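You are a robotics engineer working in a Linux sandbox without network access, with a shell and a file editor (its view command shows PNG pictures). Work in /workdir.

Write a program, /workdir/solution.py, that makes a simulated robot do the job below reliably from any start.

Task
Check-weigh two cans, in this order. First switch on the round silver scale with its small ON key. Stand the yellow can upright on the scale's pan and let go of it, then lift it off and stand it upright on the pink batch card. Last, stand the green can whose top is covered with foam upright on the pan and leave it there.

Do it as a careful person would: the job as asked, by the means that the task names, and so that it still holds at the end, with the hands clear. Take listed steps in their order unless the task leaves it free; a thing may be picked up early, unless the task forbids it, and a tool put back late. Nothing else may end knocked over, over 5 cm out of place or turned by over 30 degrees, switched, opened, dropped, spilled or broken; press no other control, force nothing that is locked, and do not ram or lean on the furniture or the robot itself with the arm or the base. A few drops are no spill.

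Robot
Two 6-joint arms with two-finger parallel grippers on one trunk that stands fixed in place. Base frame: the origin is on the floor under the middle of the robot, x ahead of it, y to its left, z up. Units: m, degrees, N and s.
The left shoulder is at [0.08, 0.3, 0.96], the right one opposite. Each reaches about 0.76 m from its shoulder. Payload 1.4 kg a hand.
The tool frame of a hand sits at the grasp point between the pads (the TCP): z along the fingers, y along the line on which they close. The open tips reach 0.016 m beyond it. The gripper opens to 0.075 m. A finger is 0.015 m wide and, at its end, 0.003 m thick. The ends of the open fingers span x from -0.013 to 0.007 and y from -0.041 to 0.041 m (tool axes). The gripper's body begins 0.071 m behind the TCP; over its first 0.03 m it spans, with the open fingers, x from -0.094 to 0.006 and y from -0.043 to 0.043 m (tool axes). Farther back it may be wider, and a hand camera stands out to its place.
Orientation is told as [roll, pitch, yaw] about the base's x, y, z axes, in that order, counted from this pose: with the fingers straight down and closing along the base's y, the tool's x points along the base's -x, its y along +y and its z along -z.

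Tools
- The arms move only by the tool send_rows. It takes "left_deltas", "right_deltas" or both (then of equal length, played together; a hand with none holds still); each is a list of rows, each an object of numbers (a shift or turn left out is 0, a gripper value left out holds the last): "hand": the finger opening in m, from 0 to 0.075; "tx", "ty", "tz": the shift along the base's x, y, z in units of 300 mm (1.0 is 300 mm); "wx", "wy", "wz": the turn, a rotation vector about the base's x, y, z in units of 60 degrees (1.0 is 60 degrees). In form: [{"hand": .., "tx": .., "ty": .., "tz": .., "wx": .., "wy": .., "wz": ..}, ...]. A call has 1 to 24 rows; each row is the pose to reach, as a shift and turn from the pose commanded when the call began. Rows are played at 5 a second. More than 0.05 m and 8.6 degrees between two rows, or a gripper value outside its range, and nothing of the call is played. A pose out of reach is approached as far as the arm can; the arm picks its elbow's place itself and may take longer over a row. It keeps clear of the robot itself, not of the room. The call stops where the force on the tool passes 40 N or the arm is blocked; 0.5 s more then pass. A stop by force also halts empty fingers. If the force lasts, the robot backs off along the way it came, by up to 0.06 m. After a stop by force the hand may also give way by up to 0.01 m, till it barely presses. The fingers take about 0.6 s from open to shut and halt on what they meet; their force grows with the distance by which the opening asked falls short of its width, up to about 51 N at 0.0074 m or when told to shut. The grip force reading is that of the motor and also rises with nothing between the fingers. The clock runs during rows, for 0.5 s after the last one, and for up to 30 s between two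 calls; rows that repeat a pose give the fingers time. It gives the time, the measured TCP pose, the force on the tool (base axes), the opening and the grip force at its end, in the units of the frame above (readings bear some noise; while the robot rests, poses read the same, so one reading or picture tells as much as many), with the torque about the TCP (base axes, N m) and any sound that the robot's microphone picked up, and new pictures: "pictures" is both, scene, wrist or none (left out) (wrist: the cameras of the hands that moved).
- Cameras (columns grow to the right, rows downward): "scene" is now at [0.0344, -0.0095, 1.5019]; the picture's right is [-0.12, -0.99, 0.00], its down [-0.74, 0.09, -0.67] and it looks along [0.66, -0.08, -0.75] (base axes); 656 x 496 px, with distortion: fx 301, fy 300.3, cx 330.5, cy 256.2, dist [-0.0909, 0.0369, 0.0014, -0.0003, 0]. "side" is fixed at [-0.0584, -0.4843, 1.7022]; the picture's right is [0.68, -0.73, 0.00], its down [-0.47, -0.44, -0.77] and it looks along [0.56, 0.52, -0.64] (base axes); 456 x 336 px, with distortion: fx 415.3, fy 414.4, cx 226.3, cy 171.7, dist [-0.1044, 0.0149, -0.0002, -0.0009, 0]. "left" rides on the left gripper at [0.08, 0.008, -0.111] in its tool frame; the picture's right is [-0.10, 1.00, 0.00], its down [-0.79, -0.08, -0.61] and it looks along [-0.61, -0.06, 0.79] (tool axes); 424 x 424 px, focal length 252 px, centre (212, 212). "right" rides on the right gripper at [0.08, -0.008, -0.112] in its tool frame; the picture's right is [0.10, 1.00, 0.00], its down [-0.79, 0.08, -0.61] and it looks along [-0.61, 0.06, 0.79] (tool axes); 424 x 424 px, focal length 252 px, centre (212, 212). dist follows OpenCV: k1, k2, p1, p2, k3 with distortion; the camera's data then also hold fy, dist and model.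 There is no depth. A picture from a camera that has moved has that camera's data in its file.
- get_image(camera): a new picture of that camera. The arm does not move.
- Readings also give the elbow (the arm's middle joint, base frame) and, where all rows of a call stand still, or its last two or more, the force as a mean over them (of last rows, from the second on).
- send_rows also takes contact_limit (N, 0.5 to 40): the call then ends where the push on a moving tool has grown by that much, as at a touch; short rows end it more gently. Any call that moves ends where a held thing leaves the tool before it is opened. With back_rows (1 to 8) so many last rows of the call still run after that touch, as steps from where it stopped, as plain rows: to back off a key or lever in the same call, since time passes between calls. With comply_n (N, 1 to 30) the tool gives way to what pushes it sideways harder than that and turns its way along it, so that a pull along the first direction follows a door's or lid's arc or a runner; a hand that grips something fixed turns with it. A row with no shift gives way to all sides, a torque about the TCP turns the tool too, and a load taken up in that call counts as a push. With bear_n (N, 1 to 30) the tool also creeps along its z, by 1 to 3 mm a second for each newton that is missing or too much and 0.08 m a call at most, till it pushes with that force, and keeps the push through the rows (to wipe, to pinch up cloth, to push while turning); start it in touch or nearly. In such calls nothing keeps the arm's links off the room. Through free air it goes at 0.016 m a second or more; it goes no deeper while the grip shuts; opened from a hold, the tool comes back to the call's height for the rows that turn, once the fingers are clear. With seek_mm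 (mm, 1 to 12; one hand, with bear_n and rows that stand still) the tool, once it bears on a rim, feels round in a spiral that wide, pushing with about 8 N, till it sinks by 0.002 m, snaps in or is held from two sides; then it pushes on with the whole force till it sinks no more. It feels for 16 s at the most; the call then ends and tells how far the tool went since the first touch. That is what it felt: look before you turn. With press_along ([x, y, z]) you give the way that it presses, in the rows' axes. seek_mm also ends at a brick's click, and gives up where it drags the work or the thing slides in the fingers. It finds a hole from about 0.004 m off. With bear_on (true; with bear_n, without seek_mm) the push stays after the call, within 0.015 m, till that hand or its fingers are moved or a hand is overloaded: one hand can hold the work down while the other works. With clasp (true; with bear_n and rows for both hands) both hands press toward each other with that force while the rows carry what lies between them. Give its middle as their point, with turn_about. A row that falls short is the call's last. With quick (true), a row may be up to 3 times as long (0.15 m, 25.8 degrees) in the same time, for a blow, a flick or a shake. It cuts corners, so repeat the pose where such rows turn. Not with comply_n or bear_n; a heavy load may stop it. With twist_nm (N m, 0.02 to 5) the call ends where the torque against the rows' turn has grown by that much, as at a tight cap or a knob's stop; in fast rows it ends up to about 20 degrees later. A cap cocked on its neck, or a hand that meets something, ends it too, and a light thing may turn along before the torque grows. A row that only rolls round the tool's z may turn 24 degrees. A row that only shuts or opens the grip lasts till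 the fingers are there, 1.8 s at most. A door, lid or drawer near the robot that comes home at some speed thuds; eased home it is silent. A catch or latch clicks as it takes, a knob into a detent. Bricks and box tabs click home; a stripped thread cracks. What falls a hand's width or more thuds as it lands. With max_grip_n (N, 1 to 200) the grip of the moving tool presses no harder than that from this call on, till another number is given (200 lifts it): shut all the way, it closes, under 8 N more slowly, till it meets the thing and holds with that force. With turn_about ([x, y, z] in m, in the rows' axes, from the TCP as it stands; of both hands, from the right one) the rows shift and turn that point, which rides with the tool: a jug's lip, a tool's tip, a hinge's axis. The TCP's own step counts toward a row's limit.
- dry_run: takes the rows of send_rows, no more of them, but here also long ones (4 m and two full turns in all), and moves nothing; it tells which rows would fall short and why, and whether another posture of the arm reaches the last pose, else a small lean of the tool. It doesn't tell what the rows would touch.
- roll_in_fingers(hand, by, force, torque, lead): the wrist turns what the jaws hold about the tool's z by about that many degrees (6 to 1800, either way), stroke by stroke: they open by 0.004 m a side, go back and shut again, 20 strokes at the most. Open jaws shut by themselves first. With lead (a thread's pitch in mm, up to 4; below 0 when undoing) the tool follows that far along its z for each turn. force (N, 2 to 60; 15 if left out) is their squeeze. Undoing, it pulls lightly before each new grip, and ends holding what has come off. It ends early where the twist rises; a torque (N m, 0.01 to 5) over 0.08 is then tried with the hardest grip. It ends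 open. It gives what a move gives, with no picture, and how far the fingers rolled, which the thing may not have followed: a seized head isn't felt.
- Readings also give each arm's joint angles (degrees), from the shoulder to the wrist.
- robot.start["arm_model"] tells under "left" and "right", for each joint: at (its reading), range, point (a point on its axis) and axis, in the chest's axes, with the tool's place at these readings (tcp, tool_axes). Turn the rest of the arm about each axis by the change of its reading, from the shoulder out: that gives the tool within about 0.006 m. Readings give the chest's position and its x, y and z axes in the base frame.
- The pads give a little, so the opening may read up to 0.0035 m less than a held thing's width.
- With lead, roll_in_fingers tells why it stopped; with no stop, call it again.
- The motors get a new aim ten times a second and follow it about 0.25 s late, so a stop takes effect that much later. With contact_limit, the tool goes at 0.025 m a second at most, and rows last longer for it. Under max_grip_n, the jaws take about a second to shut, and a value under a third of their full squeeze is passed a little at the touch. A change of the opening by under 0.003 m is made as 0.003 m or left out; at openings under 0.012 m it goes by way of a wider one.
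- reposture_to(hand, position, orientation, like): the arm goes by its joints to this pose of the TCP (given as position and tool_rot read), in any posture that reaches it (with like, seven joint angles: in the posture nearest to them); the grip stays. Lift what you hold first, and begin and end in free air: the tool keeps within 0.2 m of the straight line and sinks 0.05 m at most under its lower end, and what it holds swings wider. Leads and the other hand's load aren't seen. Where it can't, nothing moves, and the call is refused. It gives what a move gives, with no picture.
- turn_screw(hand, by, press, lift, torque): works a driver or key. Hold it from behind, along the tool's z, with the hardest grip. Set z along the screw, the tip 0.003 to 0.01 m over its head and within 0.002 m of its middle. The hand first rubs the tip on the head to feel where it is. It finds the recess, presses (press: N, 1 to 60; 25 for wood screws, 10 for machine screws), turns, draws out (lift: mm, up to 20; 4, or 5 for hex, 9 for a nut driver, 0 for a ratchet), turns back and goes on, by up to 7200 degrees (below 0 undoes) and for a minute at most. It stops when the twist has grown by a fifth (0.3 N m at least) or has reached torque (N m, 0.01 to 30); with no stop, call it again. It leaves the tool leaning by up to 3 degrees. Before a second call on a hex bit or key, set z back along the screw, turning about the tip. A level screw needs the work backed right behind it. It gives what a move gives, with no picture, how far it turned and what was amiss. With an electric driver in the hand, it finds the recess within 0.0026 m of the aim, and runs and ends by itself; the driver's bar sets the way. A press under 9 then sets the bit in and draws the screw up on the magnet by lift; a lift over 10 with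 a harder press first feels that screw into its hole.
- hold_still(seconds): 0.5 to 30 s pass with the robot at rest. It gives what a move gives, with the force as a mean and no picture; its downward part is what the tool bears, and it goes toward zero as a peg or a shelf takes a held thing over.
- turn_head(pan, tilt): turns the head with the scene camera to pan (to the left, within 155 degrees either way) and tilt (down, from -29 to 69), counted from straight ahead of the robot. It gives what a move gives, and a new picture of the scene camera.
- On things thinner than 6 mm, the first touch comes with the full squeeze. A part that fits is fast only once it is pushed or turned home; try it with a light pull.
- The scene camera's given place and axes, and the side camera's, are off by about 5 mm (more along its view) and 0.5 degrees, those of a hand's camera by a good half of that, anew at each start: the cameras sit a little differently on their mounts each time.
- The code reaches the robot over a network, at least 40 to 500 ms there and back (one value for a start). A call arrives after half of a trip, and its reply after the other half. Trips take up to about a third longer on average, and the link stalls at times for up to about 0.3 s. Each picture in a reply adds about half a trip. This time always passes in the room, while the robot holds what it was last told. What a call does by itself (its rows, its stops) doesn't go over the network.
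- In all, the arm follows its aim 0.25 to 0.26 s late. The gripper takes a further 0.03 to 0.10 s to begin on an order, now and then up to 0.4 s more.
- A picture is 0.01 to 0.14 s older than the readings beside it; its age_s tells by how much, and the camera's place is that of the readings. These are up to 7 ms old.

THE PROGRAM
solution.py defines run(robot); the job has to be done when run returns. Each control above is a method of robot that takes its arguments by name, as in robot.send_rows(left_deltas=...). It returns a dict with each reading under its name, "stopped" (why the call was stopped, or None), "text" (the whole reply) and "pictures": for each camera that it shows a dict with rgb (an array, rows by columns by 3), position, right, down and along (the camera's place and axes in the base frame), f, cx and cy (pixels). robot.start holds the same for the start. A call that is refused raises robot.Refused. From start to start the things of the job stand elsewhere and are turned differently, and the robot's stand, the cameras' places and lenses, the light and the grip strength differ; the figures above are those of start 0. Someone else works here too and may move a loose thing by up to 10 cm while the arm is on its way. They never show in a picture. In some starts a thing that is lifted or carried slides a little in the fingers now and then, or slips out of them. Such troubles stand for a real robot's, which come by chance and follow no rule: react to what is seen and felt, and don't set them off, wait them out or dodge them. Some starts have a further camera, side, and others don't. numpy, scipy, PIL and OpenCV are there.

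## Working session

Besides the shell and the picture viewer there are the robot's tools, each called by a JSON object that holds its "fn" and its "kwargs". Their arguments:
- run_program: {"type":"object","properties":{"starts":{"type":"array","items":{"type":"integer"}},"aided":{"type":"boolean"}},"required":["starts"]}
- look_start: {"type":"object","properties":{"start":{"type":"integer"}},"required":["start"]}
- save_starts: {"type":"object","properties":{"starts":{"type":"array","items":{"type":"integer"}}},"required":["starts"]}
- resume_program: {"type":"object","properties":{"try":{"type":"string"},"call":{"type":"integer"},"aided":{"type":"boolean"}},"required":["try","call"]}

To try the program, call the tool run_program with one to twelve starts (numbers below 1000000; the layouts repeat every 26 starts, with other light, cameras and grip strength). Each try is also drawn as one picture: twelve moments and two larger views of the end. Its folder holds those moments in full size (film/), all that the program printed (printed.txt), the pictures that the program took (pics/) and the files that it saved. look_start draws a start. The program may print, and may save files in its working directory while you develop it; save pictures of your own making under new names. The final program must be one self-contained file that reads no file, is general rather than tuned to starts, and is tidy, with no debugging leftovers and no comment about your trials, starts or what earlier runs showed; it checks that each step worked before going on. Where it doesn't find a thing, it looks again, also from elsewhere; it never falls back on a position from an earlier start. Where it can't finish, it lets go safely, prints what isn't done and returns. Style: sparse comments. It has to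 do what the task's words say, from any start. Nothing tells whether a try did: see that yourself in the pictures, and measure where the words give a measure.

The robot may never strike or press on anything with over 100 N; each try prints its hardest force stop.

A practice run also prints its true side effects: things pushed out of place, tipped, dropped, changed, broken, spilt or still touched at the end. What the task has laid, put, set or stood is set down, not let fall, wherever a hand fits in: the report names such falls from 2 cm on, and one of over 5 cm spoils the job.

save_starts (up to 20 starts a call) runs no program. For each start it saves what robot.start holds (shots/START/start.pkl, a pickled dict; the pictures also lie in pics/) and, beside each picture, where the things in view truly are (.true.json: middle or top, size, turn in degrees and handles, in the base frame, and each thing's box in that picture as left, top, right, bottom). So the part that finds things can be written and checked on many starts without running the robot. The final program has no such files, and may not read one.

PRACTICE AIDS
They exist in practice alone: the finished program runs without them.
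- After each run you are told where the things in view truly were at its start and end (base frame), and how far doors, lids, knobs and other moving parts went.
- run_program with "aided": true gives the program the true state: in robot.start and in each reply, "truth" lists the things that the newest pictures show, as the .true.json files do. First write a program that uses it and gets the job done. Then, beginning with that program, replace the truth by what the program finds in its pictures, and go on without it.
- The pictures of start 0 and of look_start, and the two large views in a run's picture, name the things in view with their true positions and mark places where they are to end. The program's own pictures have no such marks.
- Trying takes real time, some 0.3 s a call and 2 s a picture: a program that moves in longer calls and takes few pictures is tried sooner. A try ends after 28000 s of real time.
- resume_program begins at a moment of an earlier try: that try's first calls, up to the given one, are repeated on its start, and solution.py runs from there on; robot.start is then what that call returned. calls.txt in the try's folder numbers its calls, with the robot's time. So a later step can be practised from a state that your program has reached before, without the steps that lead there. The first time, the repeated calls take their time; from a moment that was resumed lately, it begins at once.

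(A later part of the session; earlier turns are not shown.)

View /tmp/a.png

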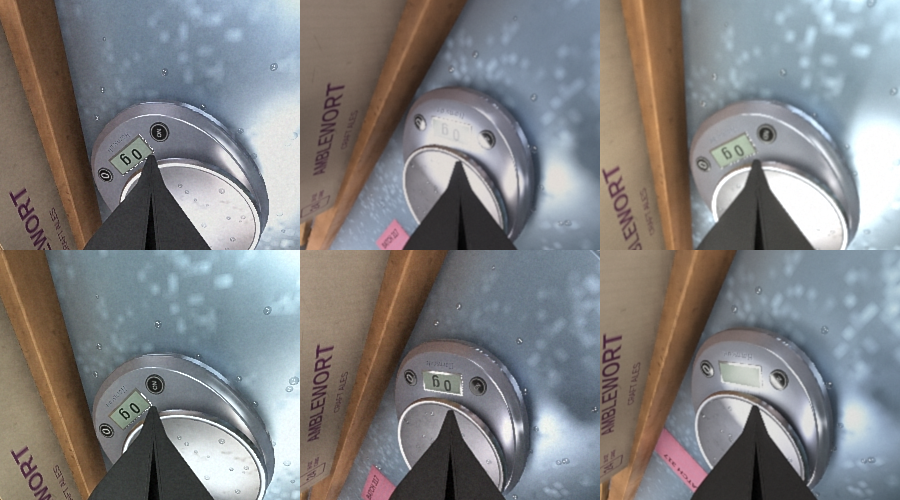

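```bash
cd /workdir; wc -l src/*.py dev/*.py; cat src/a_head.py src/b_kin.py src/c_plan.py src/d_arm.py
```

```text
   41 src/a_head.py
  119 src/b_kin.py
   43 src/c_plan.py
   79 src/d_arm.py
  102 src/e_view.py
  245 src/f_find.py
   91 src/g_hand.py
   82 src/h_grasp.py
  128 src/i_scene.py
  163 src/j_job.py
   46 dev/an1.py
    8 dev/an2.py
   19 dev/an3.py
   13 dev/an4.py
   37 dev/base.py
   21 dev/cam.py
   20 dev/col.py
   27 dev/dbg.py
   24 dev/e1.py
   45 dev/e2.py
   30 dev/e3.py
    9 dev/ed.py
   15 dev/f1.py
   41 dev/f2.py
   32 dev/f3.py
   23 dev/k0.py
   34 dev/kin.py
   12 dev/lay.py
   16 dev/lib.py
   38 dev/mock.py
   16 dev/ov.py
   20 dev/p1.py
   10 dev/p2.py
   14 dev/show.py
   15 dev/sm.py
   13 dev/t1.py
    5 dev/t10.py
   12 dev/t2.py
   20 dev/t3.py
    9 dev/t4.py
   13 dev/t5.py
   15 dev/t6.py
   37 dev/t7.py
   11 dev/t8.py
    9 dev/t9.py
    8 dev/v1.py
   14 dev/v2.py
    7 dev/v3.py
   14 dev/v4.py
 1865 total
"""Check-weigh two cans: switch the scale on, weigh the yellow can and stand it on the
batch card, then leave the foam-topped green can on the pan.

The head camera finds the things; the hand cameras guide the last centimetres.
A hand pose is (x, y, z, heading, tilt from straight down, roll), in metres and degrees.
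"""
import cv2
import numpy as np
from scipy import ndimage, optimize
from scipy.spatial.transform import Rotation, Slerp

UP = np.array([0.0, 0.0, 1.0])
SIDE = {"left": 1, "right": -1}

TABLE = 0.900
CAN_RADIUS, CAN_HEIGHT, LID_RADIUS = 0.033, 0.157, 0.027
CARD_SIZE = np.array([0.127, 0.076])
PAN_RADIUS, PAN_HEIGHT = 0.063, 0.034
ON_KEY, KEY_RADIUS = np.array([0.078, -0.0357, 0.025]), 0.0078
DISPLAY, DISPLAY_HALF = np.array([0.0773, 0.0, 0.025]), np.array([0.008, 0.019, 0.0])
BODY, BODY_HALF = np.array([0.022, 0.0, 0.014]), np.array([0.0885, 0.0755, 0.0])
OPEN = 0.075
CAN_WEIGHT, PRESS = 4.8, 6.0


class Failed(Exception):
    """A step could not be done."""


class Stopped(Exception):
    """A move ended early."""


def unit(degrees):
    a = np.radians(degrees)
    return np.stack([np.cos(a), np.sin(a), 0 * a], -1)


def dot(a, b):
    return (a * b).sum(-1)


# ---------------------------------------------------------------- arm geometry

UPPER_ARM, FOREARM, WRIST_LINK = 0.264, np.hypot(0.245, 0.06), 0.074
FOREARM_BEND = np.arctan2(0.06, 0.245)
WRIST_IN_TOOL = np.array([-0.044, 0.0, -0.1663])
JOINT_LOW = np.array([-140, -88, 2, -88, -88, -118])
JOINT_HIGH = np.array([140, 118, 175, 88, 88, 118])
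STIFFNESS = [80, 80, 10, 10, 10]  # N m/rad, from the shoulder's pitch outward


def shoulder(hand):
    return np.array([0.06, 0.3 * SIDE[hand], 0.96])


def axes_of(pose):
    """The tool's axes, as columns."""
    ahead, across = unit(pose[..., 3]), unit(pose[..., 3] + 90)
    tilt, roll = np.radians(pose[..., 4:5]), np.radians(pose[..., 5:6])
    z = np.sin(tilt) * ahead - np.cos(tilt) * UP
    x = np.cross(across, z)
    return np.stack([np.cos(roll) * x + np.sin(roll) * across,
                     np.cos(roll) * across - np.sin(roll) * x, z], -1)


def pose_of(position, axes):
    _, y, z = axes.T
    steep = z[2] < -0.98
    heading = np.degrees(np.arctan2(-y[0], y[1]) if steep else np.arctan2(z[1], z[0]))
    pose = np.r_[position, heading, np.degrees(np.arctan2(z @ unit(heading), -z[2])), 0.0]
    level = axes_of(pose)
    pose[5] = np.degrees(np.arctan2(-y @ level[:, 0], y @ level[:, 1]))
    return pose


class Posture:
    """Where the arm's joints are when its tool has these positions and axes."""

    def __init__(self, hand, position, axes):
        self.position, self.axes = position, axes
        self.wrist = position + axes @ WRIST_IN_TOOL
        offset = self.wrist - shoulder(hand)
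        yaw = np.degrees(np.arctan2(offset[..., 1], offset[..., 0]))
        out, self.across = unit(yaw), unit(yaw + 90)

        def along(angle):
            return np.sin(angle)[..., None] * out + np.cos(angle)[..., None] * UP

        pitch = np.arctan2(dot(axes[..., 2], out), axes[..., 2, 2]) % (2 * np.pi)
        self.back = along(pitch - np.pi / 2)
        self.cuff = self.wrist - WRIST_LINK * along(pitch)
        self.root = shoulder(hand) + 0.02 * out
        r, h = dot(self.cuff - self.root, out), (self.cuff - self.root)[..., 2]
        cosine = (r * r + h * h - UPPER_ARM ** 2 - FOREARM ** 2) / (2 * UPPER_ARM * FOREARM)
        bend = np.arccos(np.clip(cosine, -1, 1))
        lean = np.arctan2(r, h) - np.arctan2(FOREARM * np.sin(bend), UPPER_ARM + FOREARM * np.cos(bend))
        fore = lean + bend + FOREARM_BEND
        self.elbow = self.root + UPPER_ARM * along(lean)
        self.crook = self.elbow + 0.05 * along(fore - np.pi / 2)
        self.spare_reach = UPPER_ARM + FOREARM - np.hypot(r, h)
        self.angles = np.degrees(np.stack([
            np.radians(yaw), lean, bend + FOREARM_BEND, pitch - fore,
            np.arcsin(np.clip(dot(axes[..., 2], self.across), -1, 1)),
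            np.arctan2(dot(axes[..., 1], self.back), -dot(axes[..., 0], self.back))], -1))

    def balls(self, opening, skip=0):
        """Centres and radii of balls that cover the hand and the arm."""
        hand = hand_balls(opening)[skip:]
        links = [self.wrist + 0.07 * self.back, (self.wrist + self.cuff) / 2,
                 *(self.cuff + t * (self.crook - self.cuff) for t in (0, 0.25, 0.5, 0.75)),
                 self.elbow, 0.75 * self.elbow + 0.25 * self.root]
        centres = self.position[..., None, :] + hand[:, :3] @ np.swapaxes(self.axes, -1, -2)
        return (np.concatenate([centres, np.stack(links, -2)], -2),
                np.r_[hand[:, 3], 0.038, 0.036, 0.04, 0.038, 0.04, 0.044, 0.048, 0.04])

    def braced(self, load):
        """The position and axes to command so that the soft joints stay here under a load (N)."""
        position, axes = self.position, self.axes
        joints = [(self.wrist, self.axes[..., 2]), (self.wrist, self.back), (self.cuff, self.across),
                  (self.elbow, self.across), (self.root, self.across)]
        for (point, axis), stiffness in zip(joints, STIFFNESS[::-1]):
            torque = load * np.cross(axis, self.position - point)[..., 2]
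            turn = Rotation.from_rotvec(axis * (torque / stiffness)[..., None])
            position, axes = point + turn.apply(position - point), turn.as_matrix() @ axes
        return position, axes


def hand_balls(opening):
    """Balls (x, y, z, radius) in the tool frame; the first four cover the fingers' ends."""
    w = opening / 2
    pairs = [(-0.003, w + 0.002, 0.007, 0.010), (-0.006, w + 0.005, -0.015, 0.013),
             (-0.010, w + 0.009, -0.040, 0.017), (-0.010, w + 0.012, -0.066, 0.019),
             (-0.045, w + 0.008, -0.064, 0.022), (-0.077, w + 0.010, -0.074, 0.020),
             (-0.012, 0.026, -0.087, 0.022), (-0.045, 0.026, -0.087, 0.022),
             (-0.076, 0.026, -0.087, 0.022)]
    singles = [(-0.044, 0, -0.115, 0.032), (-0.044, 0, -0.14, 0.032), (-0.044, 0, -0.166, 0.034),
               (0.005, 0, -0.125, 0.011), (0.03, 0, -0.123, 0.011), (0.055, 0, -0.12, 0.011),
               (0.086, 0, -0.119, 0.021)]
    return np.array([(x, s * y, z, r) for x, y, z, r in pairs for s in (-1, 1)] + singles)


def gaps(centres, radii, posts):
    """Least distance from the balls to upright cylinders (x, y, radius, top)."""
    posts = np.asarray(posts, np.float32)
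    c = centres.astype(np.float32)[..., None, :]
    aside = np.hypot(c[..., 0] - posts[:, 0], c[..., 1] - posts[:, 1]) - posts[:, 2]
    above = c[..., 2] - posts[:, 3]
    gap = np.hypot(aside.clip(0), above.clip(0)) + np.maximum(aside, above).clip(None, 0)
    return (gap.min(-1) - radii).min(-1)


def slack(hand, poses, posts, opening=OPEN, skip=0):
    """How much the arm has to spare at these poses, in room, reach and joint range (m)."""
    arm = Posture(hand, poses[..., :3], axes_of(poses))
    centres, radii = arm.balls(opening, skip)
    room = np.minimum(gaps(centres, radii, posts), (centres[..., 2] - radii).min(-1) - TABLE + 0.008)
    joints = np.minimum(arm.angles - JOINT_LOW, JOINT_HIGH - arm.angles).min(-1)
    return np.minimum(room, np.minimum(arm.spare_reach + 0.008, 0.005 * joints))


# ---------------------------------------------------------------- paths

ROOMY = 0.04
PER_DEGREE = np.array([1, 1, 1, 0.0025, 0.0025, 0.002])


def lengths(path):
    return np.linalg.norm(np.diff(path, axis=-2) * PER_DEGREE, axis=-1)


def subdivide(corners, parts):
    t = np.arange(parts)[:, None] / parts
    legs = corners[..., :-1, None, :] * (1 - t) + corners[..., 1:, None, :] * t
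    return np.concatenate([legs.reshape(*corners.shape[:-2], -1, 6), corners[..., -1:, :]], -2)


def route(start, goal, spare, spread, toll=None):
    """A short path that keeps spare(poses) large, and its least spare away from its ends."""
    ends = spare(np.array([start, goal]))

    def rate(corners, parts=9):
        paths = subdivide(corners, parts)
        room, steps = spare(paths), lengths(paths)
        tight = ((ROOMY - room).clip(0) / 0.012) ** 3 + (toll(paths) if toll else 0)
        cost = (steps * (1 + (tight[:, 1:] + tight[:, :-1]) / 2)).sum(1)
        return cost + 40 * (min(ends.min(), 0.02) - room.min(1)).clip(0), room.min(1)

    rng = np.random.default_rng(0)
    pool = np.linspace(start, goal, 5)[None]
    cost, least = rate(pool)
    if cost[0] < 1.3 * lengths(pool).sum():
        return pool[0, [0, -1]], least[0]
    for count, scale in [(400, 1), (200, 0.6), (150, 0.4), (150, 0.3), (100, 0.2), (100, 0.15),
                         (100, 0.1), (100, 0.07)]:
        fresh = pool[rng.integers(len(pool), size=count)]
        noise = rng.normal(size=(count, 3, 6)) * rng.integers(2, size=(count, 3, 1))
        fresh[:, 1:-1] += scale * spread * (0.7 * noise + 0.7 * rng.normal(size=(count, 1, 6)))
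        pool, cost = np.concatenate([pool, fresh]), np.r_[cost, rate(fresh)[0]]
        best = np.argsort(cost)[:max(3, int(14 * scale))]
        pool, cost = pool[best], cost[best]
    return pool[0], rate(pool[:1], 30)[1][0]


# ---------------------------------------------------------------- moving an arm

class Arm:
    """One arm: its readings, the pose last commanded, and moves along paths."""

    def __init__(self, robot, hand):
        self.robot, self.hand = robot, hand
        self.read(robot.start)
        self.aim, self.load = (self.position, self.axes), 0.0
        self.camera = HandCamera(robot.start["pictures"][hand], self.position, self.axes)

    def read(self, reply):
        rot = Rotation.from_euler("xyz", reply[self.hand + "_tool_rot"], degrees=True)
        self.position = np.array(reply[self.hand + "_position"])
        self.axes = rot.as_matrix() * [-1, 1, -1]
        self.pose = pose_of(self.position, self.axes)
        self.posture = Posture(self.hand, self.position, self.axes)
        self.opening = reply[self.hand + "_gripper_width"]
        self.reply = reply

    def send(self, positions, axes, opening=None):
        """Command these poses in turn; raises Stopped if the call ends early."""
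        turns = Rotation.from_matrix(axes @ self.aim[1].T).as_rotvec(degrees=True)
        rows = [dict(zip(("tx", "ty", "tz", "wx", "wy", "wz"), row))
                for row in np.c_[(positions - self.aim[0]) / 0.3, turns / 60].tolist()]
        if opening is not None:
            rows = [dict(row, hand=opening) for row in rows]
        self.read(self.robot.send_rows(**{self.hand + "_deltas": rows}))
        self.aim = positions[-1], axes[-1]
        LOG(self, rows)
        if self.reply["stopped"] or "out of reach" in self.reply["text"]:
            self.aim, self.load = (self.position, self.axes), 0.0
            raise Stopped(self.reply["stopped"] or "out of reach")

    def follow(self, corners, speed=0.15, load=None, keep_lead=True):
        """Go along the corners, ending braced for the load. What the command now leads the
        tool by, beyond that bracing, is either kept or faded out on the way."""
        load = self.load if load is None else load
        path = subdivide(np.array([self.pose, *corners]), 40)
        done = np.r_[0, np.cumsum(lengths(path) + 1e-9)]
        done /= done[-1]
        positions, axes = Posture(self.hand, path[:, :3], axes_of(path)).braced(self.load + done * (load - self.load))
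        share = 1 - done[:, None] * (not keep_lead)
        lead_turn = Rotation.from_matrix(self.aim[1] @ axes[0].T).as_rotvec()
        positions = positions + share * (self.aim[0] - positions[0])
        turned = Rotation.from_rotvec(share * lead_turn) * Rotation.from_matrix(axes)
        steps = np.maximum(np.linalg.norm(np.diff(positions, axis=0), axis=1),
                           0.25 * (turned[1:] * turned[:-1].inv()).magnitude())
        run = np.r_[0, np.cumsum(steps + 1e-9)]
        count = int(np.ceil(run[-1] / (speed / 5) * 1.25))
        self.load = load
        for chunk in np.array_split(np.arange(count), int(np.ceil(count / 23))):
            t = np.r_[np.arange(1, len(chunk) + 1) / len(chunk), 1]
            at = ((chunk[0] + len(chunk) * (t - 0.04 * np.sin(2 * np.pi * t))) / count).clip(0, 1) * run[-1]
            self.send(np.stack([np.interp(at, run, column) for column in positions.T], -1),
                      Slerp(run, turned)(at).as_matrix())

    def settle(self, pose, aside=0.002, height=0.004, tries=3):
        """Correct the command until the tool reads at the pose."""
        for _ in range(tries):
            miss = pose - self.pose
            if np.hypot(*miss[:2]) < aside and abs(miss[2]) < height and np.abs(miss[3:]).max() < 2:
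                break
            self.follow([self.pose + 0.8 * miss], 0.06)

    def grip(self, opening, rows=2):
        self.send(*(np.array([part] * rows) for part in self.aim), opening)

    def look(self):
        picture = KEEP(self.robot.get_image(camera=self.hand), self.hand, arm=self)["pictures"][self.hand]
        return self.camera.view(picture, self.opening)[0]

    def travel(self, goal, posts):
        """Take the empty hand to the goal, round the posts."""
        path, least = route(self.pose, goal, lambda p: slack(self.hand, p, posts, self.opening),
                            np.array([0.06, 0.06, 0.06, 20, 12, 15]))
        SAY(self.hand, 'travel', goal.round(3), 'least', round(float(least), 3), len(path))
        self.follow(path[1:], keep_lead=False)
```

```bash
cd /workdir; cat src/h_grasp.py src/i_scene.py src/j_job.py; cat dev/dbg.py dev/build.sh dev/sm.py dev/ed.py
```

```text
# ---------------------------------------------------------------- choosing grasps

TILTS = np.arange(50, 91, 5.0)
GRASP_HEIGHT, STAND_OFF, LIFT = 0.122, 0.085, 0.025
FINGERTIP, FINGERTIP_RADIUS = np.array([-0.003, 0.0, 0.006]), 0.01


def shifted(pose, ahead=0.0, up=0.0):
    """The pose moved along its heading and upward."""
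    shift = np.asarray(ahead)[..., None] * unit(pose[..., 3]) + np.asarray(up)[..., None] * UP
    return pose + np.concatenate([shift, 0 * shift], -1)


def can_post(foot):
    return foot[0], foot[1], CAN_RADIUS, foot[2] + CAN_HEIGHT


def side_grasps(hand, feet, posts, tilts=TILTS, step=5):
    """For each place and tilt, the best pose to take or leave a can there, and its slack."""
    feet = np.atleast_2d(feet)
    turns = np.arange(-70, 71, step)
    towards = feet - shoulder(hand)
    poses = np.zeros((len(feet), len(tilts), len(turns), 6))
    poses[..., :3] = (feet + GRASP_HEIGHT * UP)[:, None, None]
    poses[..., 3] = np.degrees(np.arctan2(towards[:, 1], towards[:, 0]))[:, None, None] + turns
    poses[..., 4] = np.asarray(tilts)[:, None]
    moves = [(0.006, -0.004), (0.004, LIFT), (-STAND_OFF / 2, 0), (-STAND_OFF, 0)]
    spare = np.min([slack(hand, shifted(poses, *move), posts) for move in moves], 0)
    value = np.minimum(spare, 0.028) + 0.05 * spare - 3e-5 * np.abs(turns)
    best = value.argmax(-1)[..., None]
    return (np.take_along_axis(poses, best[..., None], 2)[:, :, 0],
            np.take_along_axis(value, best, 2)[..., 0] - 5e-5 * np.abs(np.asarray(tilts) - 65))


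def plan_move(foot, goal, posts, spots):
    """The hand, its grasp, and where to take the can: to the goal or, if no hand serves
    both ends well, to a free spot from where the goal can be served."""
    ends = {hand: side_grasps(hand, [foot, goal], posts) for hand in SIDE}

    def best(values):
        hand = max(SIDE, key=lambda h: values[h].max())
        return values[hand].max(), hand, ends[hand][0][0, values[hand].argmax()]

    value, hand, grasp = best({h: ends[h][1].min(0) for h in SIDE})
    if value < 0.018 and len(spots):
        between = {h: side_grasps(h, spots, posts, step=14)[1] for h in SIDE}
        there, onward = (np.max([np.minimum(between[h], ends[h][1][end]).max(1) for h in SIDE], 0)
                         for end in (0, 1))
        detour = np.linalg.norm(spots - foot, axis=1) + np.linalg.norm(spots - goal, axis=1)
        worth = np.minimum(there, onward) + 0.2 * np.maximum(there, onward) - 0.01 * detour
        i = worth.argmax()
        if min(there[i], onward[i]) > value + 0.005:
            _, hand, grasp = best({h: np.minimum(between[h][i], ends[h][1][0]) for h in SIDE})
            return hand, grasp, spots[i], min(there[i], onward[i])
    return hand, grasp, None, value


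def fingertip(poses):
    """The lowest point of the shut fingers' round end, from the TCP."""
    axes = axes_of(poses)
    down = -axes[..., 2, :] * [1, 0, 1]
    point = FINGERTIP + FINGERTIP_RADIUS * down / np.linalg.norm(down, axis=-1, keepdims=True)
    return (axes @ point[..., None])[..., 0]


def plan_press(key, pan, posts):
    """The hand and pose that put the shut fingers on the key, with the camera looking down
    on it from the side away from the pan."""
    angles = np.stack(np.meshgrid(np.arange(-90, 91, 5.0), np.arange(20, 56, 2.5),
                                  np.arange(-90, 91, 10.0)), -1).reshape(-1, 3)
    poses = np.c_[np.zeros((len(angles), 3)), angles]
    poses[:, :3] = key - fingertip(poses)
    sight = axes_of(poses) @ [0.54, 0, -0.84]
    view = np.minimum(sight[:, 2], 0.62) - 0.3 * (sight[:, :2] @ (pan - key)[:2] > 0)
    poses, view = poses[view > 0.25], view[view > 0.25]
    options = []
    for hand in SIDE:
        spare = np.min([slack(hand, shifted(poses, up=up), posts, 0, 4) for up in (0, 0.05)], 0)
        value = np.minimum(spare, 0.03) - 1e-4 * poses[:, 4] + 0.02 * view
        options.append((value.max(), hand, poses[value.argmax()], spare[value.argmax()]))
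    return max(options, key=lambda option: option[0])[1:]

# ---------------------------------------------------------------- what stands where

class Scene:
    """The places of the things, kept up to date from the head camera."""

    def __init__(self, robot, arms):
        self.robot, self.arms = robot, arms
        self.offset = np.zeros(3)
        self.cans, self.row = {}, []
        self.card = self.scale = self.board = None

    @property
    def pan(self):
        return np.r_[self.scale[:2], TABLE + PAN_HEIGHT]

    def view(self):
        view = View(KEEP(self.robot.get_image(camera="scene"), "scene", arms=self.arms)["pictures"]["scene"])
        view.position += self.offset
        for arm in self.arms.values():
            centres, radii = arm.posture.balls(arm.opening)
            view.hide(centres, radii + 0.006)
        return view

    def survey(self):
        """Find everything, turning the head elsewhere where something doesn't show."""
        for pan, tilt in [(0, 48), (-22, 48), (22, 48), (-10, 38), (-10, 58), (-45, 48), (45, 48)]:
            self.robot.turn_head(pan=pan, tilt=tilt)
            self.search(self.view())
            if not self.missing():
                break
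        else:
            raise Failed("could not find " + " or ".join(self.missing()))
        middle = np.mean([self.pan, self.pan, *self.cans.values()], 0)
        self.robot.turn_head(pan=float(np.degrees(np.arctan2(middle[1], middle[0]))), tilt=48)
        self.search(self.view())

    def missing(self):
        things = {"the yellow can": self.cans.get("yellow"), "the foamy can": self.cans.get("green"),
                  "the scale": self.scale}
        return [name for name, place in things.items() if place is None]

    def search(self, view):
        middle, within = np.array([0.6, 0, TABLE]), np.array([0.35, 0.9])
        for colour in ("yellow", "green"):
            foot, score = find_can(view, colour, middle, within)
            SAY("search", colour, foot, score)
            if score > {"yellow": 0.54, "green": 0.42}[colour]:
                self.cans[colour] = foot
                self.mask(view, foot)
        lids = [foot for foot in find_lids(view, middle, within)
                if all(np.linalg.norm(foot - can) > 0.05 for can in self.cans.values())]
        row = [foot for foot in lids if sum(abs(foot[0] - other[0]) < 0.025 for other in lids) > len(lids) / 2]
        self.row = sorted(row, key=lambda foot: -foot[1]) or self.row
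        for foot in row:
            self.mask(view, foot)
        near = min([foot[0] - 0.01 for foot in self.row] or [can[0] - 0.1 for can in self.cans.values()] or [0.25])
        scale, score = find_scale(view, np.array([near + 0.25, 0, TABLE]), np.array([0.25, 0.9]))
        SAY("search scale", scale, score, "row", np.array(self.row)[:2, :2].round(3).tolist() if self.row else None)
        if score > 0.6:
            self.scale = scale
            self.board = find_board(view, self.pan)
        self.see_card(view)
        SAY("board", self.board, "card", self.card)

    @staticmethod
    def mask(view, foot):
        view.hide(foot + np.linspace(0.02, 0.14, 8)[:, None] * UP, np.full(8, CAN_RADIUS + 0.001))

    def see_card(self, view):
        card, share = find_card(view)
        SAY("  card", card, share)
        if share > 0.22:
            self.card = card
        return share > 0.22

    def shift(self, change):
        """Bring the head camera's places into line with what a hand has measured."""
        change = np.r_[change[:2], 0]
        self.offset += change
        self.cans = {colour: foot + change for colour, foot in self.cans.items()}
        self.row = [foot + change for foot in self.row]
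        self.scale = self.scale + change
        self.card = None if self.card is None else self.card + change
        self.board += change[0]

    def update(self, held=None):
        """Look again; gives the names of the things that were seen."""
        view, seen = self.view(), set()
        if held is not None:
            self.mask(view, self.cans[held])
        for colour in ("yellow", "green"):
            if colour == held:
                continue
            foot, score = find_can(view, colour, np.r_[self.cans[colour][:2], TABLE], 0.16)
            on_pan, pan_score = find_can(view, colour, self.pan, 0.045)
            SAY("  see", colour, foot, round(float(score), 2), on_pan, round(float(pan_score), 2))
            if pan_score > score - 0.08 and on_pan is not None and np.linalg.norm(on_pan - self.pan) < 0.055:
                foot, score = on_pan, pan_score
            if score > 0.42:
                self.cans[colour] = foot
                seen.add(colour)
            self.mask(view, self.cans[colour])
        if self.see_card(view):
            seen.add("card")
        return seen

    def posts(self, without=None, scale_radius=0.09):
        """Everything in the way, as upright cylinders (x, y, radius, top)."""
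        posts = [can_post(foot) for colour, foot in self.cans.items() if colour != without]
        posts += [(self.board + 5, 0, 5, TABLE + 0.1)]
        if scale_radius:
            posts += [(*(self.pan + BODY[0] * unit(self.scale[2]))[:2], scale_radius, self.pan[2])]
        if self.row:
            first, x = self.row[0], np.median([foot[0] for foot in self.row[:4]])
            unseen = [np.array([x, first[1] - 0.071 * i, TABLE]) for i in range(1, 7)]
            posts += [can_post(foot) for foot in self.row[:4]]
            posts += [can_post(foot) for foot in unseen
                      if all(np.linalg.norm(foot - other) > 0.03 for other in self.row[:4])]
            posts += [(first[0] - 0.045, first[1] + y, 0.015, TABLE + 0.06) for y in np.arange(0, 0.17, 0.04)]
        return posts

    def free_spots(self, colour):
        """Places on the table where a can may wait."""
        near = min(foot[0] for foot in self.row[:1] + list(self.cans.values())) + 0.03
        spots = grid(np.array([near + 0.15, self.pan[1] + 0.25, TABLE]), np.array([0.15, 0.25]), 0.03)
        taken = self.posts(colour) + ([] if self.card is None else [(*self.card[:2], 0.06, 1)])
        return spots[gaps(spots[:, None] + 0.01 * UP, CAN_RADIUS, taken) > 0.03]

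# ---------------------------------------------------------------- the job

def parking(hand):
    return np.array([0.24, 0.46 * SIDE[hand], 1.15, 35 * SIDE[hand], 50, 0])


class Job:
    def __init__(self, robot):
        self.robot = robot
        self.arms = {hand: Arm(robot, hand) for hand in SIDE}
        self.scene = Scene(robot, self.arms)

    def prepare(self):
        for hand, arm in self.arms.items():
            x, y = min(arm.pose[0], 0.27), arm.pose[1]
            park = parking(hand)
            arm.follow([[x, y, 1.035, 0, 8, 0], [0.26, (y + park[1]) / 2, 1.1, park[3] / 2, 35, 0], park],
                       keep_lead=False)
            arm.look()
        self.scene.survey()

    def park(self, arm):
        if np.linalg.norm(arm.position - parking(arm.hand)[:3]) > 0.03:
            arm.travel(parking(arm.hand), self.scene.posts())

    def switch_on(self):
        scene = self.scene

        def plan():
            key = flat(ON_KEY[None] + TABLE * UP, scene.scale[None])[0, 0]
            posts = scene.posts(scale_radius=0) + [(*scene.pan[:2], PAN_RADIUS, TABLE + 0.026)]
            return key, *plan_press(key, scene.pan, posts)

        key, hand, pose, spare = plan()
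        SAY("press", hand, pose, spare)
        arm = self.arms[hand]
        arm.grip(0.0)
        arm.travel(shifted(pose, -0.015, 0.075), scene.posts())
        found, points, score = measure_scale(arm.look(), scene.scale, 0.03)
        SAY("key", found, found - key, score)
        scene.shift(found - key)
        key, _, pose, spare = plan()
        for up in (0.04, 0.018):
            goal = shifted(np.r_[found - fingertip(pose), pose[3:]], up=up)
            arm.follow([goal], 0.05)
            arm.settle(goal)
            found, points, score = measure_scale(arm.look(), scene.scale, 0.012)
            SAY("key", found, found - key, score)
        goal = np.r_[found - fingertip(pose), pose[3:]]
        arm.settle(shifted(goal, up=0.012), 0.0012, 0.006)
        SAY("goal", goal)
        arm.follow([np.r_[arm.pose[:2], goal[2] - 0.002, arm.pose[3:]]], 0.03)
        arm.follow([arm.pose], 0.04, load=-PRESS)
        arm.follow([shifted(arm.pose, up=0.02)], 0.08, load=0)
        arm.follow([shifted(goal, -0.015, 0.06)], 0.06)
        arm.look()
        self.park(arm)
        arm.grip(OPEN)

    def can_in_hand(self, arm, colour, foot):
        """Where the can's axis passes the fingers, from the TCP: ahead, and to the side."""
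        top, axis, score = measure_can(arm.look(), colour, foot, 0.02)
        offset = top - arm.position
        depth = offset @ axis
        offset -= depth * axis
        SAY("  in hand", (np.array([offset @ unit(arm.pose[3]), offset @ arm.axes[:, 1], depth]) * 1000).round(1), round(float(score), 2))
        return offset @ unit(arm.pose[3]), offset @ arm.axes[:, 1]

    def pick(self, arm, colour, grasp):
        scene = self.scene
        foot = scene.cans[colour]
        arm.travel(shifted(grasp, -STAND_OFF), scene.posts())
        for back in (0.048, 0.022, 0):
            top, axis, score = measure_can(arm.look(), colour, foot, 0.13)
            foot = top - CAN_HEIGHT * axis
            ahead = unit(grasp[3])
            lean = Rotation.from_rotvec(-0.7 * (axis @ np.cross(UP, ahead)) * ahead).as_matrix()
            aim = pose_of(foot + GRASP_HEIGHT * axis, lean @ axes_of(grasp))
            aim[2] = np.clip(aim[2], grasp[2] - 0.003, grasp[2] + 0.012)
            SAY("can", foot, axis, round(float(score), 2), "aim", aim)
            foot = np.r_[aim[:2], scene.cans[colour][2]]
            arm.follow([shifted(aim, -back)], 0.05)
            arm.settle(shifted(aim, -back), tries=2)
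        arm.grip(0.0, 4)
        self.can_in_hand(arm, colour, foot)
        return arm.opening > 0.055

    def carry(self, arm, colour, goal):
        scene = self.scene
        foot, held = scene.cans[colour], arm.pose.copy()
        height, posts = held[2] - foot[2], np.array(scene.posts(colour))
        beyond = (held[:3] - foot) @ unit(held[3])
        SAY("beyond", beyond, (held[:3] - foot) @ unit(held[3] + 90))
        leave = side_grasps(arm.hand, goal, posts, [held[4]])[0][0, 0]
        leave = shifted(np.r_[goal[:2], goal[2] + height, leave[3], held[4:]], beyond)

        def spare(poses):
            bottom = poses[..., 2:3] - height
            aside = np.hypot(poses[..., :1] - posts[:, 0], poses[..., 1:2] - posts[:, 1]) - posts[:, 2] - CAN_RADIUS
            room = np.maximum(aside, 1.6 * (bottom - posts[:, 3])).min(-1)
            return np.min([room, 1.6 * (bottom[..., 0] - TABLE), slack(arm.hand, poses, posts, 0.066)], 0)

        start, end = shifted(held, up=LIFT), shifted(leave, up=LIFT)
        path, least = route(start, end, spare, np.array([0.05, 0.05, 0.025, 15, 0, 0]),
                            lambda poses: (poses[..., 2] - height - TABLE - LIFT).clip(0) / 0.05)
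        SAY("carry", path[:, :4].round(3).tolist(), least)
        arm.follow([held], 0.06, load=CAN_WEIGHT, keep_lead=False)
        arm.follow([start], 0.04)
        arm.settle(start, 0.006, 0.006)
        arm.look()
        arm.follow(path[1:], 0.08)
        arm.settle(end, 0.003, 0.008)
        arm.look()
        scene.cans[colour] = goal + LIFT * UP
        scene.update(colour)
        SAY("leave", leave)
        arm.follow([shifted(leave, up=-0.008)], 0.025)
        arm.look()
        arm.follow([shifted(leave, up=-0.004)], 0.04, load=0, keep_lead=False)
        arm.follow([arm.pose], 0.04, keep_lead=False)
        self.can_in_hand(arm, colour, goal)
        arm.grip(OPEN, 3)
        scene.cans[colour] = goal
        for _ in range(2):
            _, aside = self.can_in_hand(arm, colour, goal)
            if abs(aside) < 0.0025:
                break
            arm.follow([arm.pose + np.r_[np.clip(aside, -0.005, 0.005) * unit(arm.pose[3] + 90), 0, 0, 0]], 0.03)
        clear = shifted(arm.pose, -0.016, 0.04)
        arm.follow([clear, shifted(clear, -0.06)], 0.05)
        arm.look()
        self.park(arm)

    def stand(self, colour, where):
        scene = self.scene
        for _ in range(4):
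            goal = scene.pan if where == "pan" else np.r_[scene.card[:2], TABLE + 0.002]
            if np.linalg.norm(scene.cans[colour] - goal) < 0.02:
                return
            hand, grasp, spot, value = plan_move(scene.cans[colour], goal, scene.posts(colour),
                                                 scene.free_spots(colour))
            SAY("== move", colour, where, hand, grasp, spot, value)
            arm = self.arms[hand]
            if not self.pick(arm, colour, grasp):
                raise Failed("no grip")
            self.carry(arm, colour, goal if spot is None else spot)
            scene.update()


def run(robot):
    job = Job(robot)
    job.prepare()
    try:
        job.switch_on()
        job.scene.update()
        job.stand("yellow", "pan")
        job.stand("yellow", "card")
        job.stand("green", "pan")
    except (Stopped, Failed) as error:
        print(repr(error))
        robot.hold_still(seconds=2)
        job.scene.update()


import pickle as _pk, time as _tm
np.set_printoptions(precision=4, suppress=True, linewidth=200)
_N=[0]
def SAY(*a):
    with open('log.txt','a') as f: print(*[round(float(x),4) if isinstance(x,(float,np.floating)) else x for x in a],file=f)
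def LOG(arm, rows):
    r=arm.reply
    extra=[l for l in r['text'].split('\n') if not l.startswith(('t:','left_','right_','chest','head pan','truth')) and 'joints allow' not in l]
    p,A=arm.posture.braced(arm.load)
    res=(pose_of(*arm.aim)-pose_of(p,A))*[1e3,1e3,1e3,1,1,1]
    f=lambda v:' '.join('%d'%round(x) for x in v)
    SAY(f"   [{r['t']:.0f}{arm.hand[0]}{len(rows)}]",f(arm.pose*[1e3,1e3,1e3,1,1,1]),'| res',f(res),'| L%.1f'%arm.load,'F',f(r[arm.hand+'_force']),'w%.1f'%(arm.opening*1000),'STOP' if r['stopped'] else '',extra or '')
_T={}
def KEEP(reply, tag, arm=None, arms=None):
    d=dict(reply); d['pictures']={c:dict(p) for c,p in (reply.get('pictures') or {}).items()}
    d['arms']={a.hand:dict(position=a.position,axes=a.axes,opening=a.opening,shift=a.camera.shift) for a in ([arm] if arm else arms.values())}
    _pk.dump(d,open(f'r{_N[0]:03d}_{tag}.pkl','wb'))
    T=[]
    for t in reply.get('truth') or []:
        if t['name'] in ('pilsner can','foamy dark ale can','batch card','scale pan'):
            s=f"{t['name'][:5]} {[round(1000*x) for x in t.get('centre') or t.get('top')]} {t.get('tilt')}"
            if _T.get(t['name'])!=s: T.append(s)
            _T[t['name']]=s
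    SAY('   pic',_N[0],tag,'; '.join(T)); _N[0]+=1
    return reply
#!/bin/bash
cd /workdir; cat src/*.py dev/dbg.py > solution.py; python3 -c "import ast;ast.parse(open('solution.py').read())"
import sys,re,glob
# short summary of logs
for pat in sys.argv[1:]:
  for r in sorted(glob.glob('/workdir/runs/'+pat+'*')):
    print('#####',r.split('/')[-1]); out=[]
    for l in open(r+'/log.txt'):
        l=l.rstrip()
        if l.startswith('   ['):
            if 'STOP' in l or l.count('[')>1: out.append('\n'+l.strip()[:330]+'\n')
        elif l.startswith('   pic'):
            t=l.split(None,3)
            if len(t)>3: out.append('p%s:%s'%(t[1],re.sub(r'[\[\],]','',t[3]).replace('pilsn','Y').replace('foamy','G').replace('batch','C').replace('scale','S').replace(' None','')))
        elif l.startswith('=='): out.append('\n'+re.sub(r'\s+',' ',l)[:120])
        elif l.startswith('!'): out.append('\n'+l[:200]+'\n')
    print(' | '.join(out))
def rep(f,*pairs):
    p='/workdir/src/'+f; s=open(p).read()
    for a,b in zip(pairs[::2],pairs[1::2]):
        assert s.count(a)==1,(s.count(a),a)
        s=s.replace(a,b)
    open(p,'w').write(s)
def swap(f,a,b,new):
    p='/workdir/src/'+f; s=open(p).read(); i=s.index(a); j=s.index(b,i+1) if b else len(s)
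    open(p,'w').write(s[:i]+new+s[j:])
```

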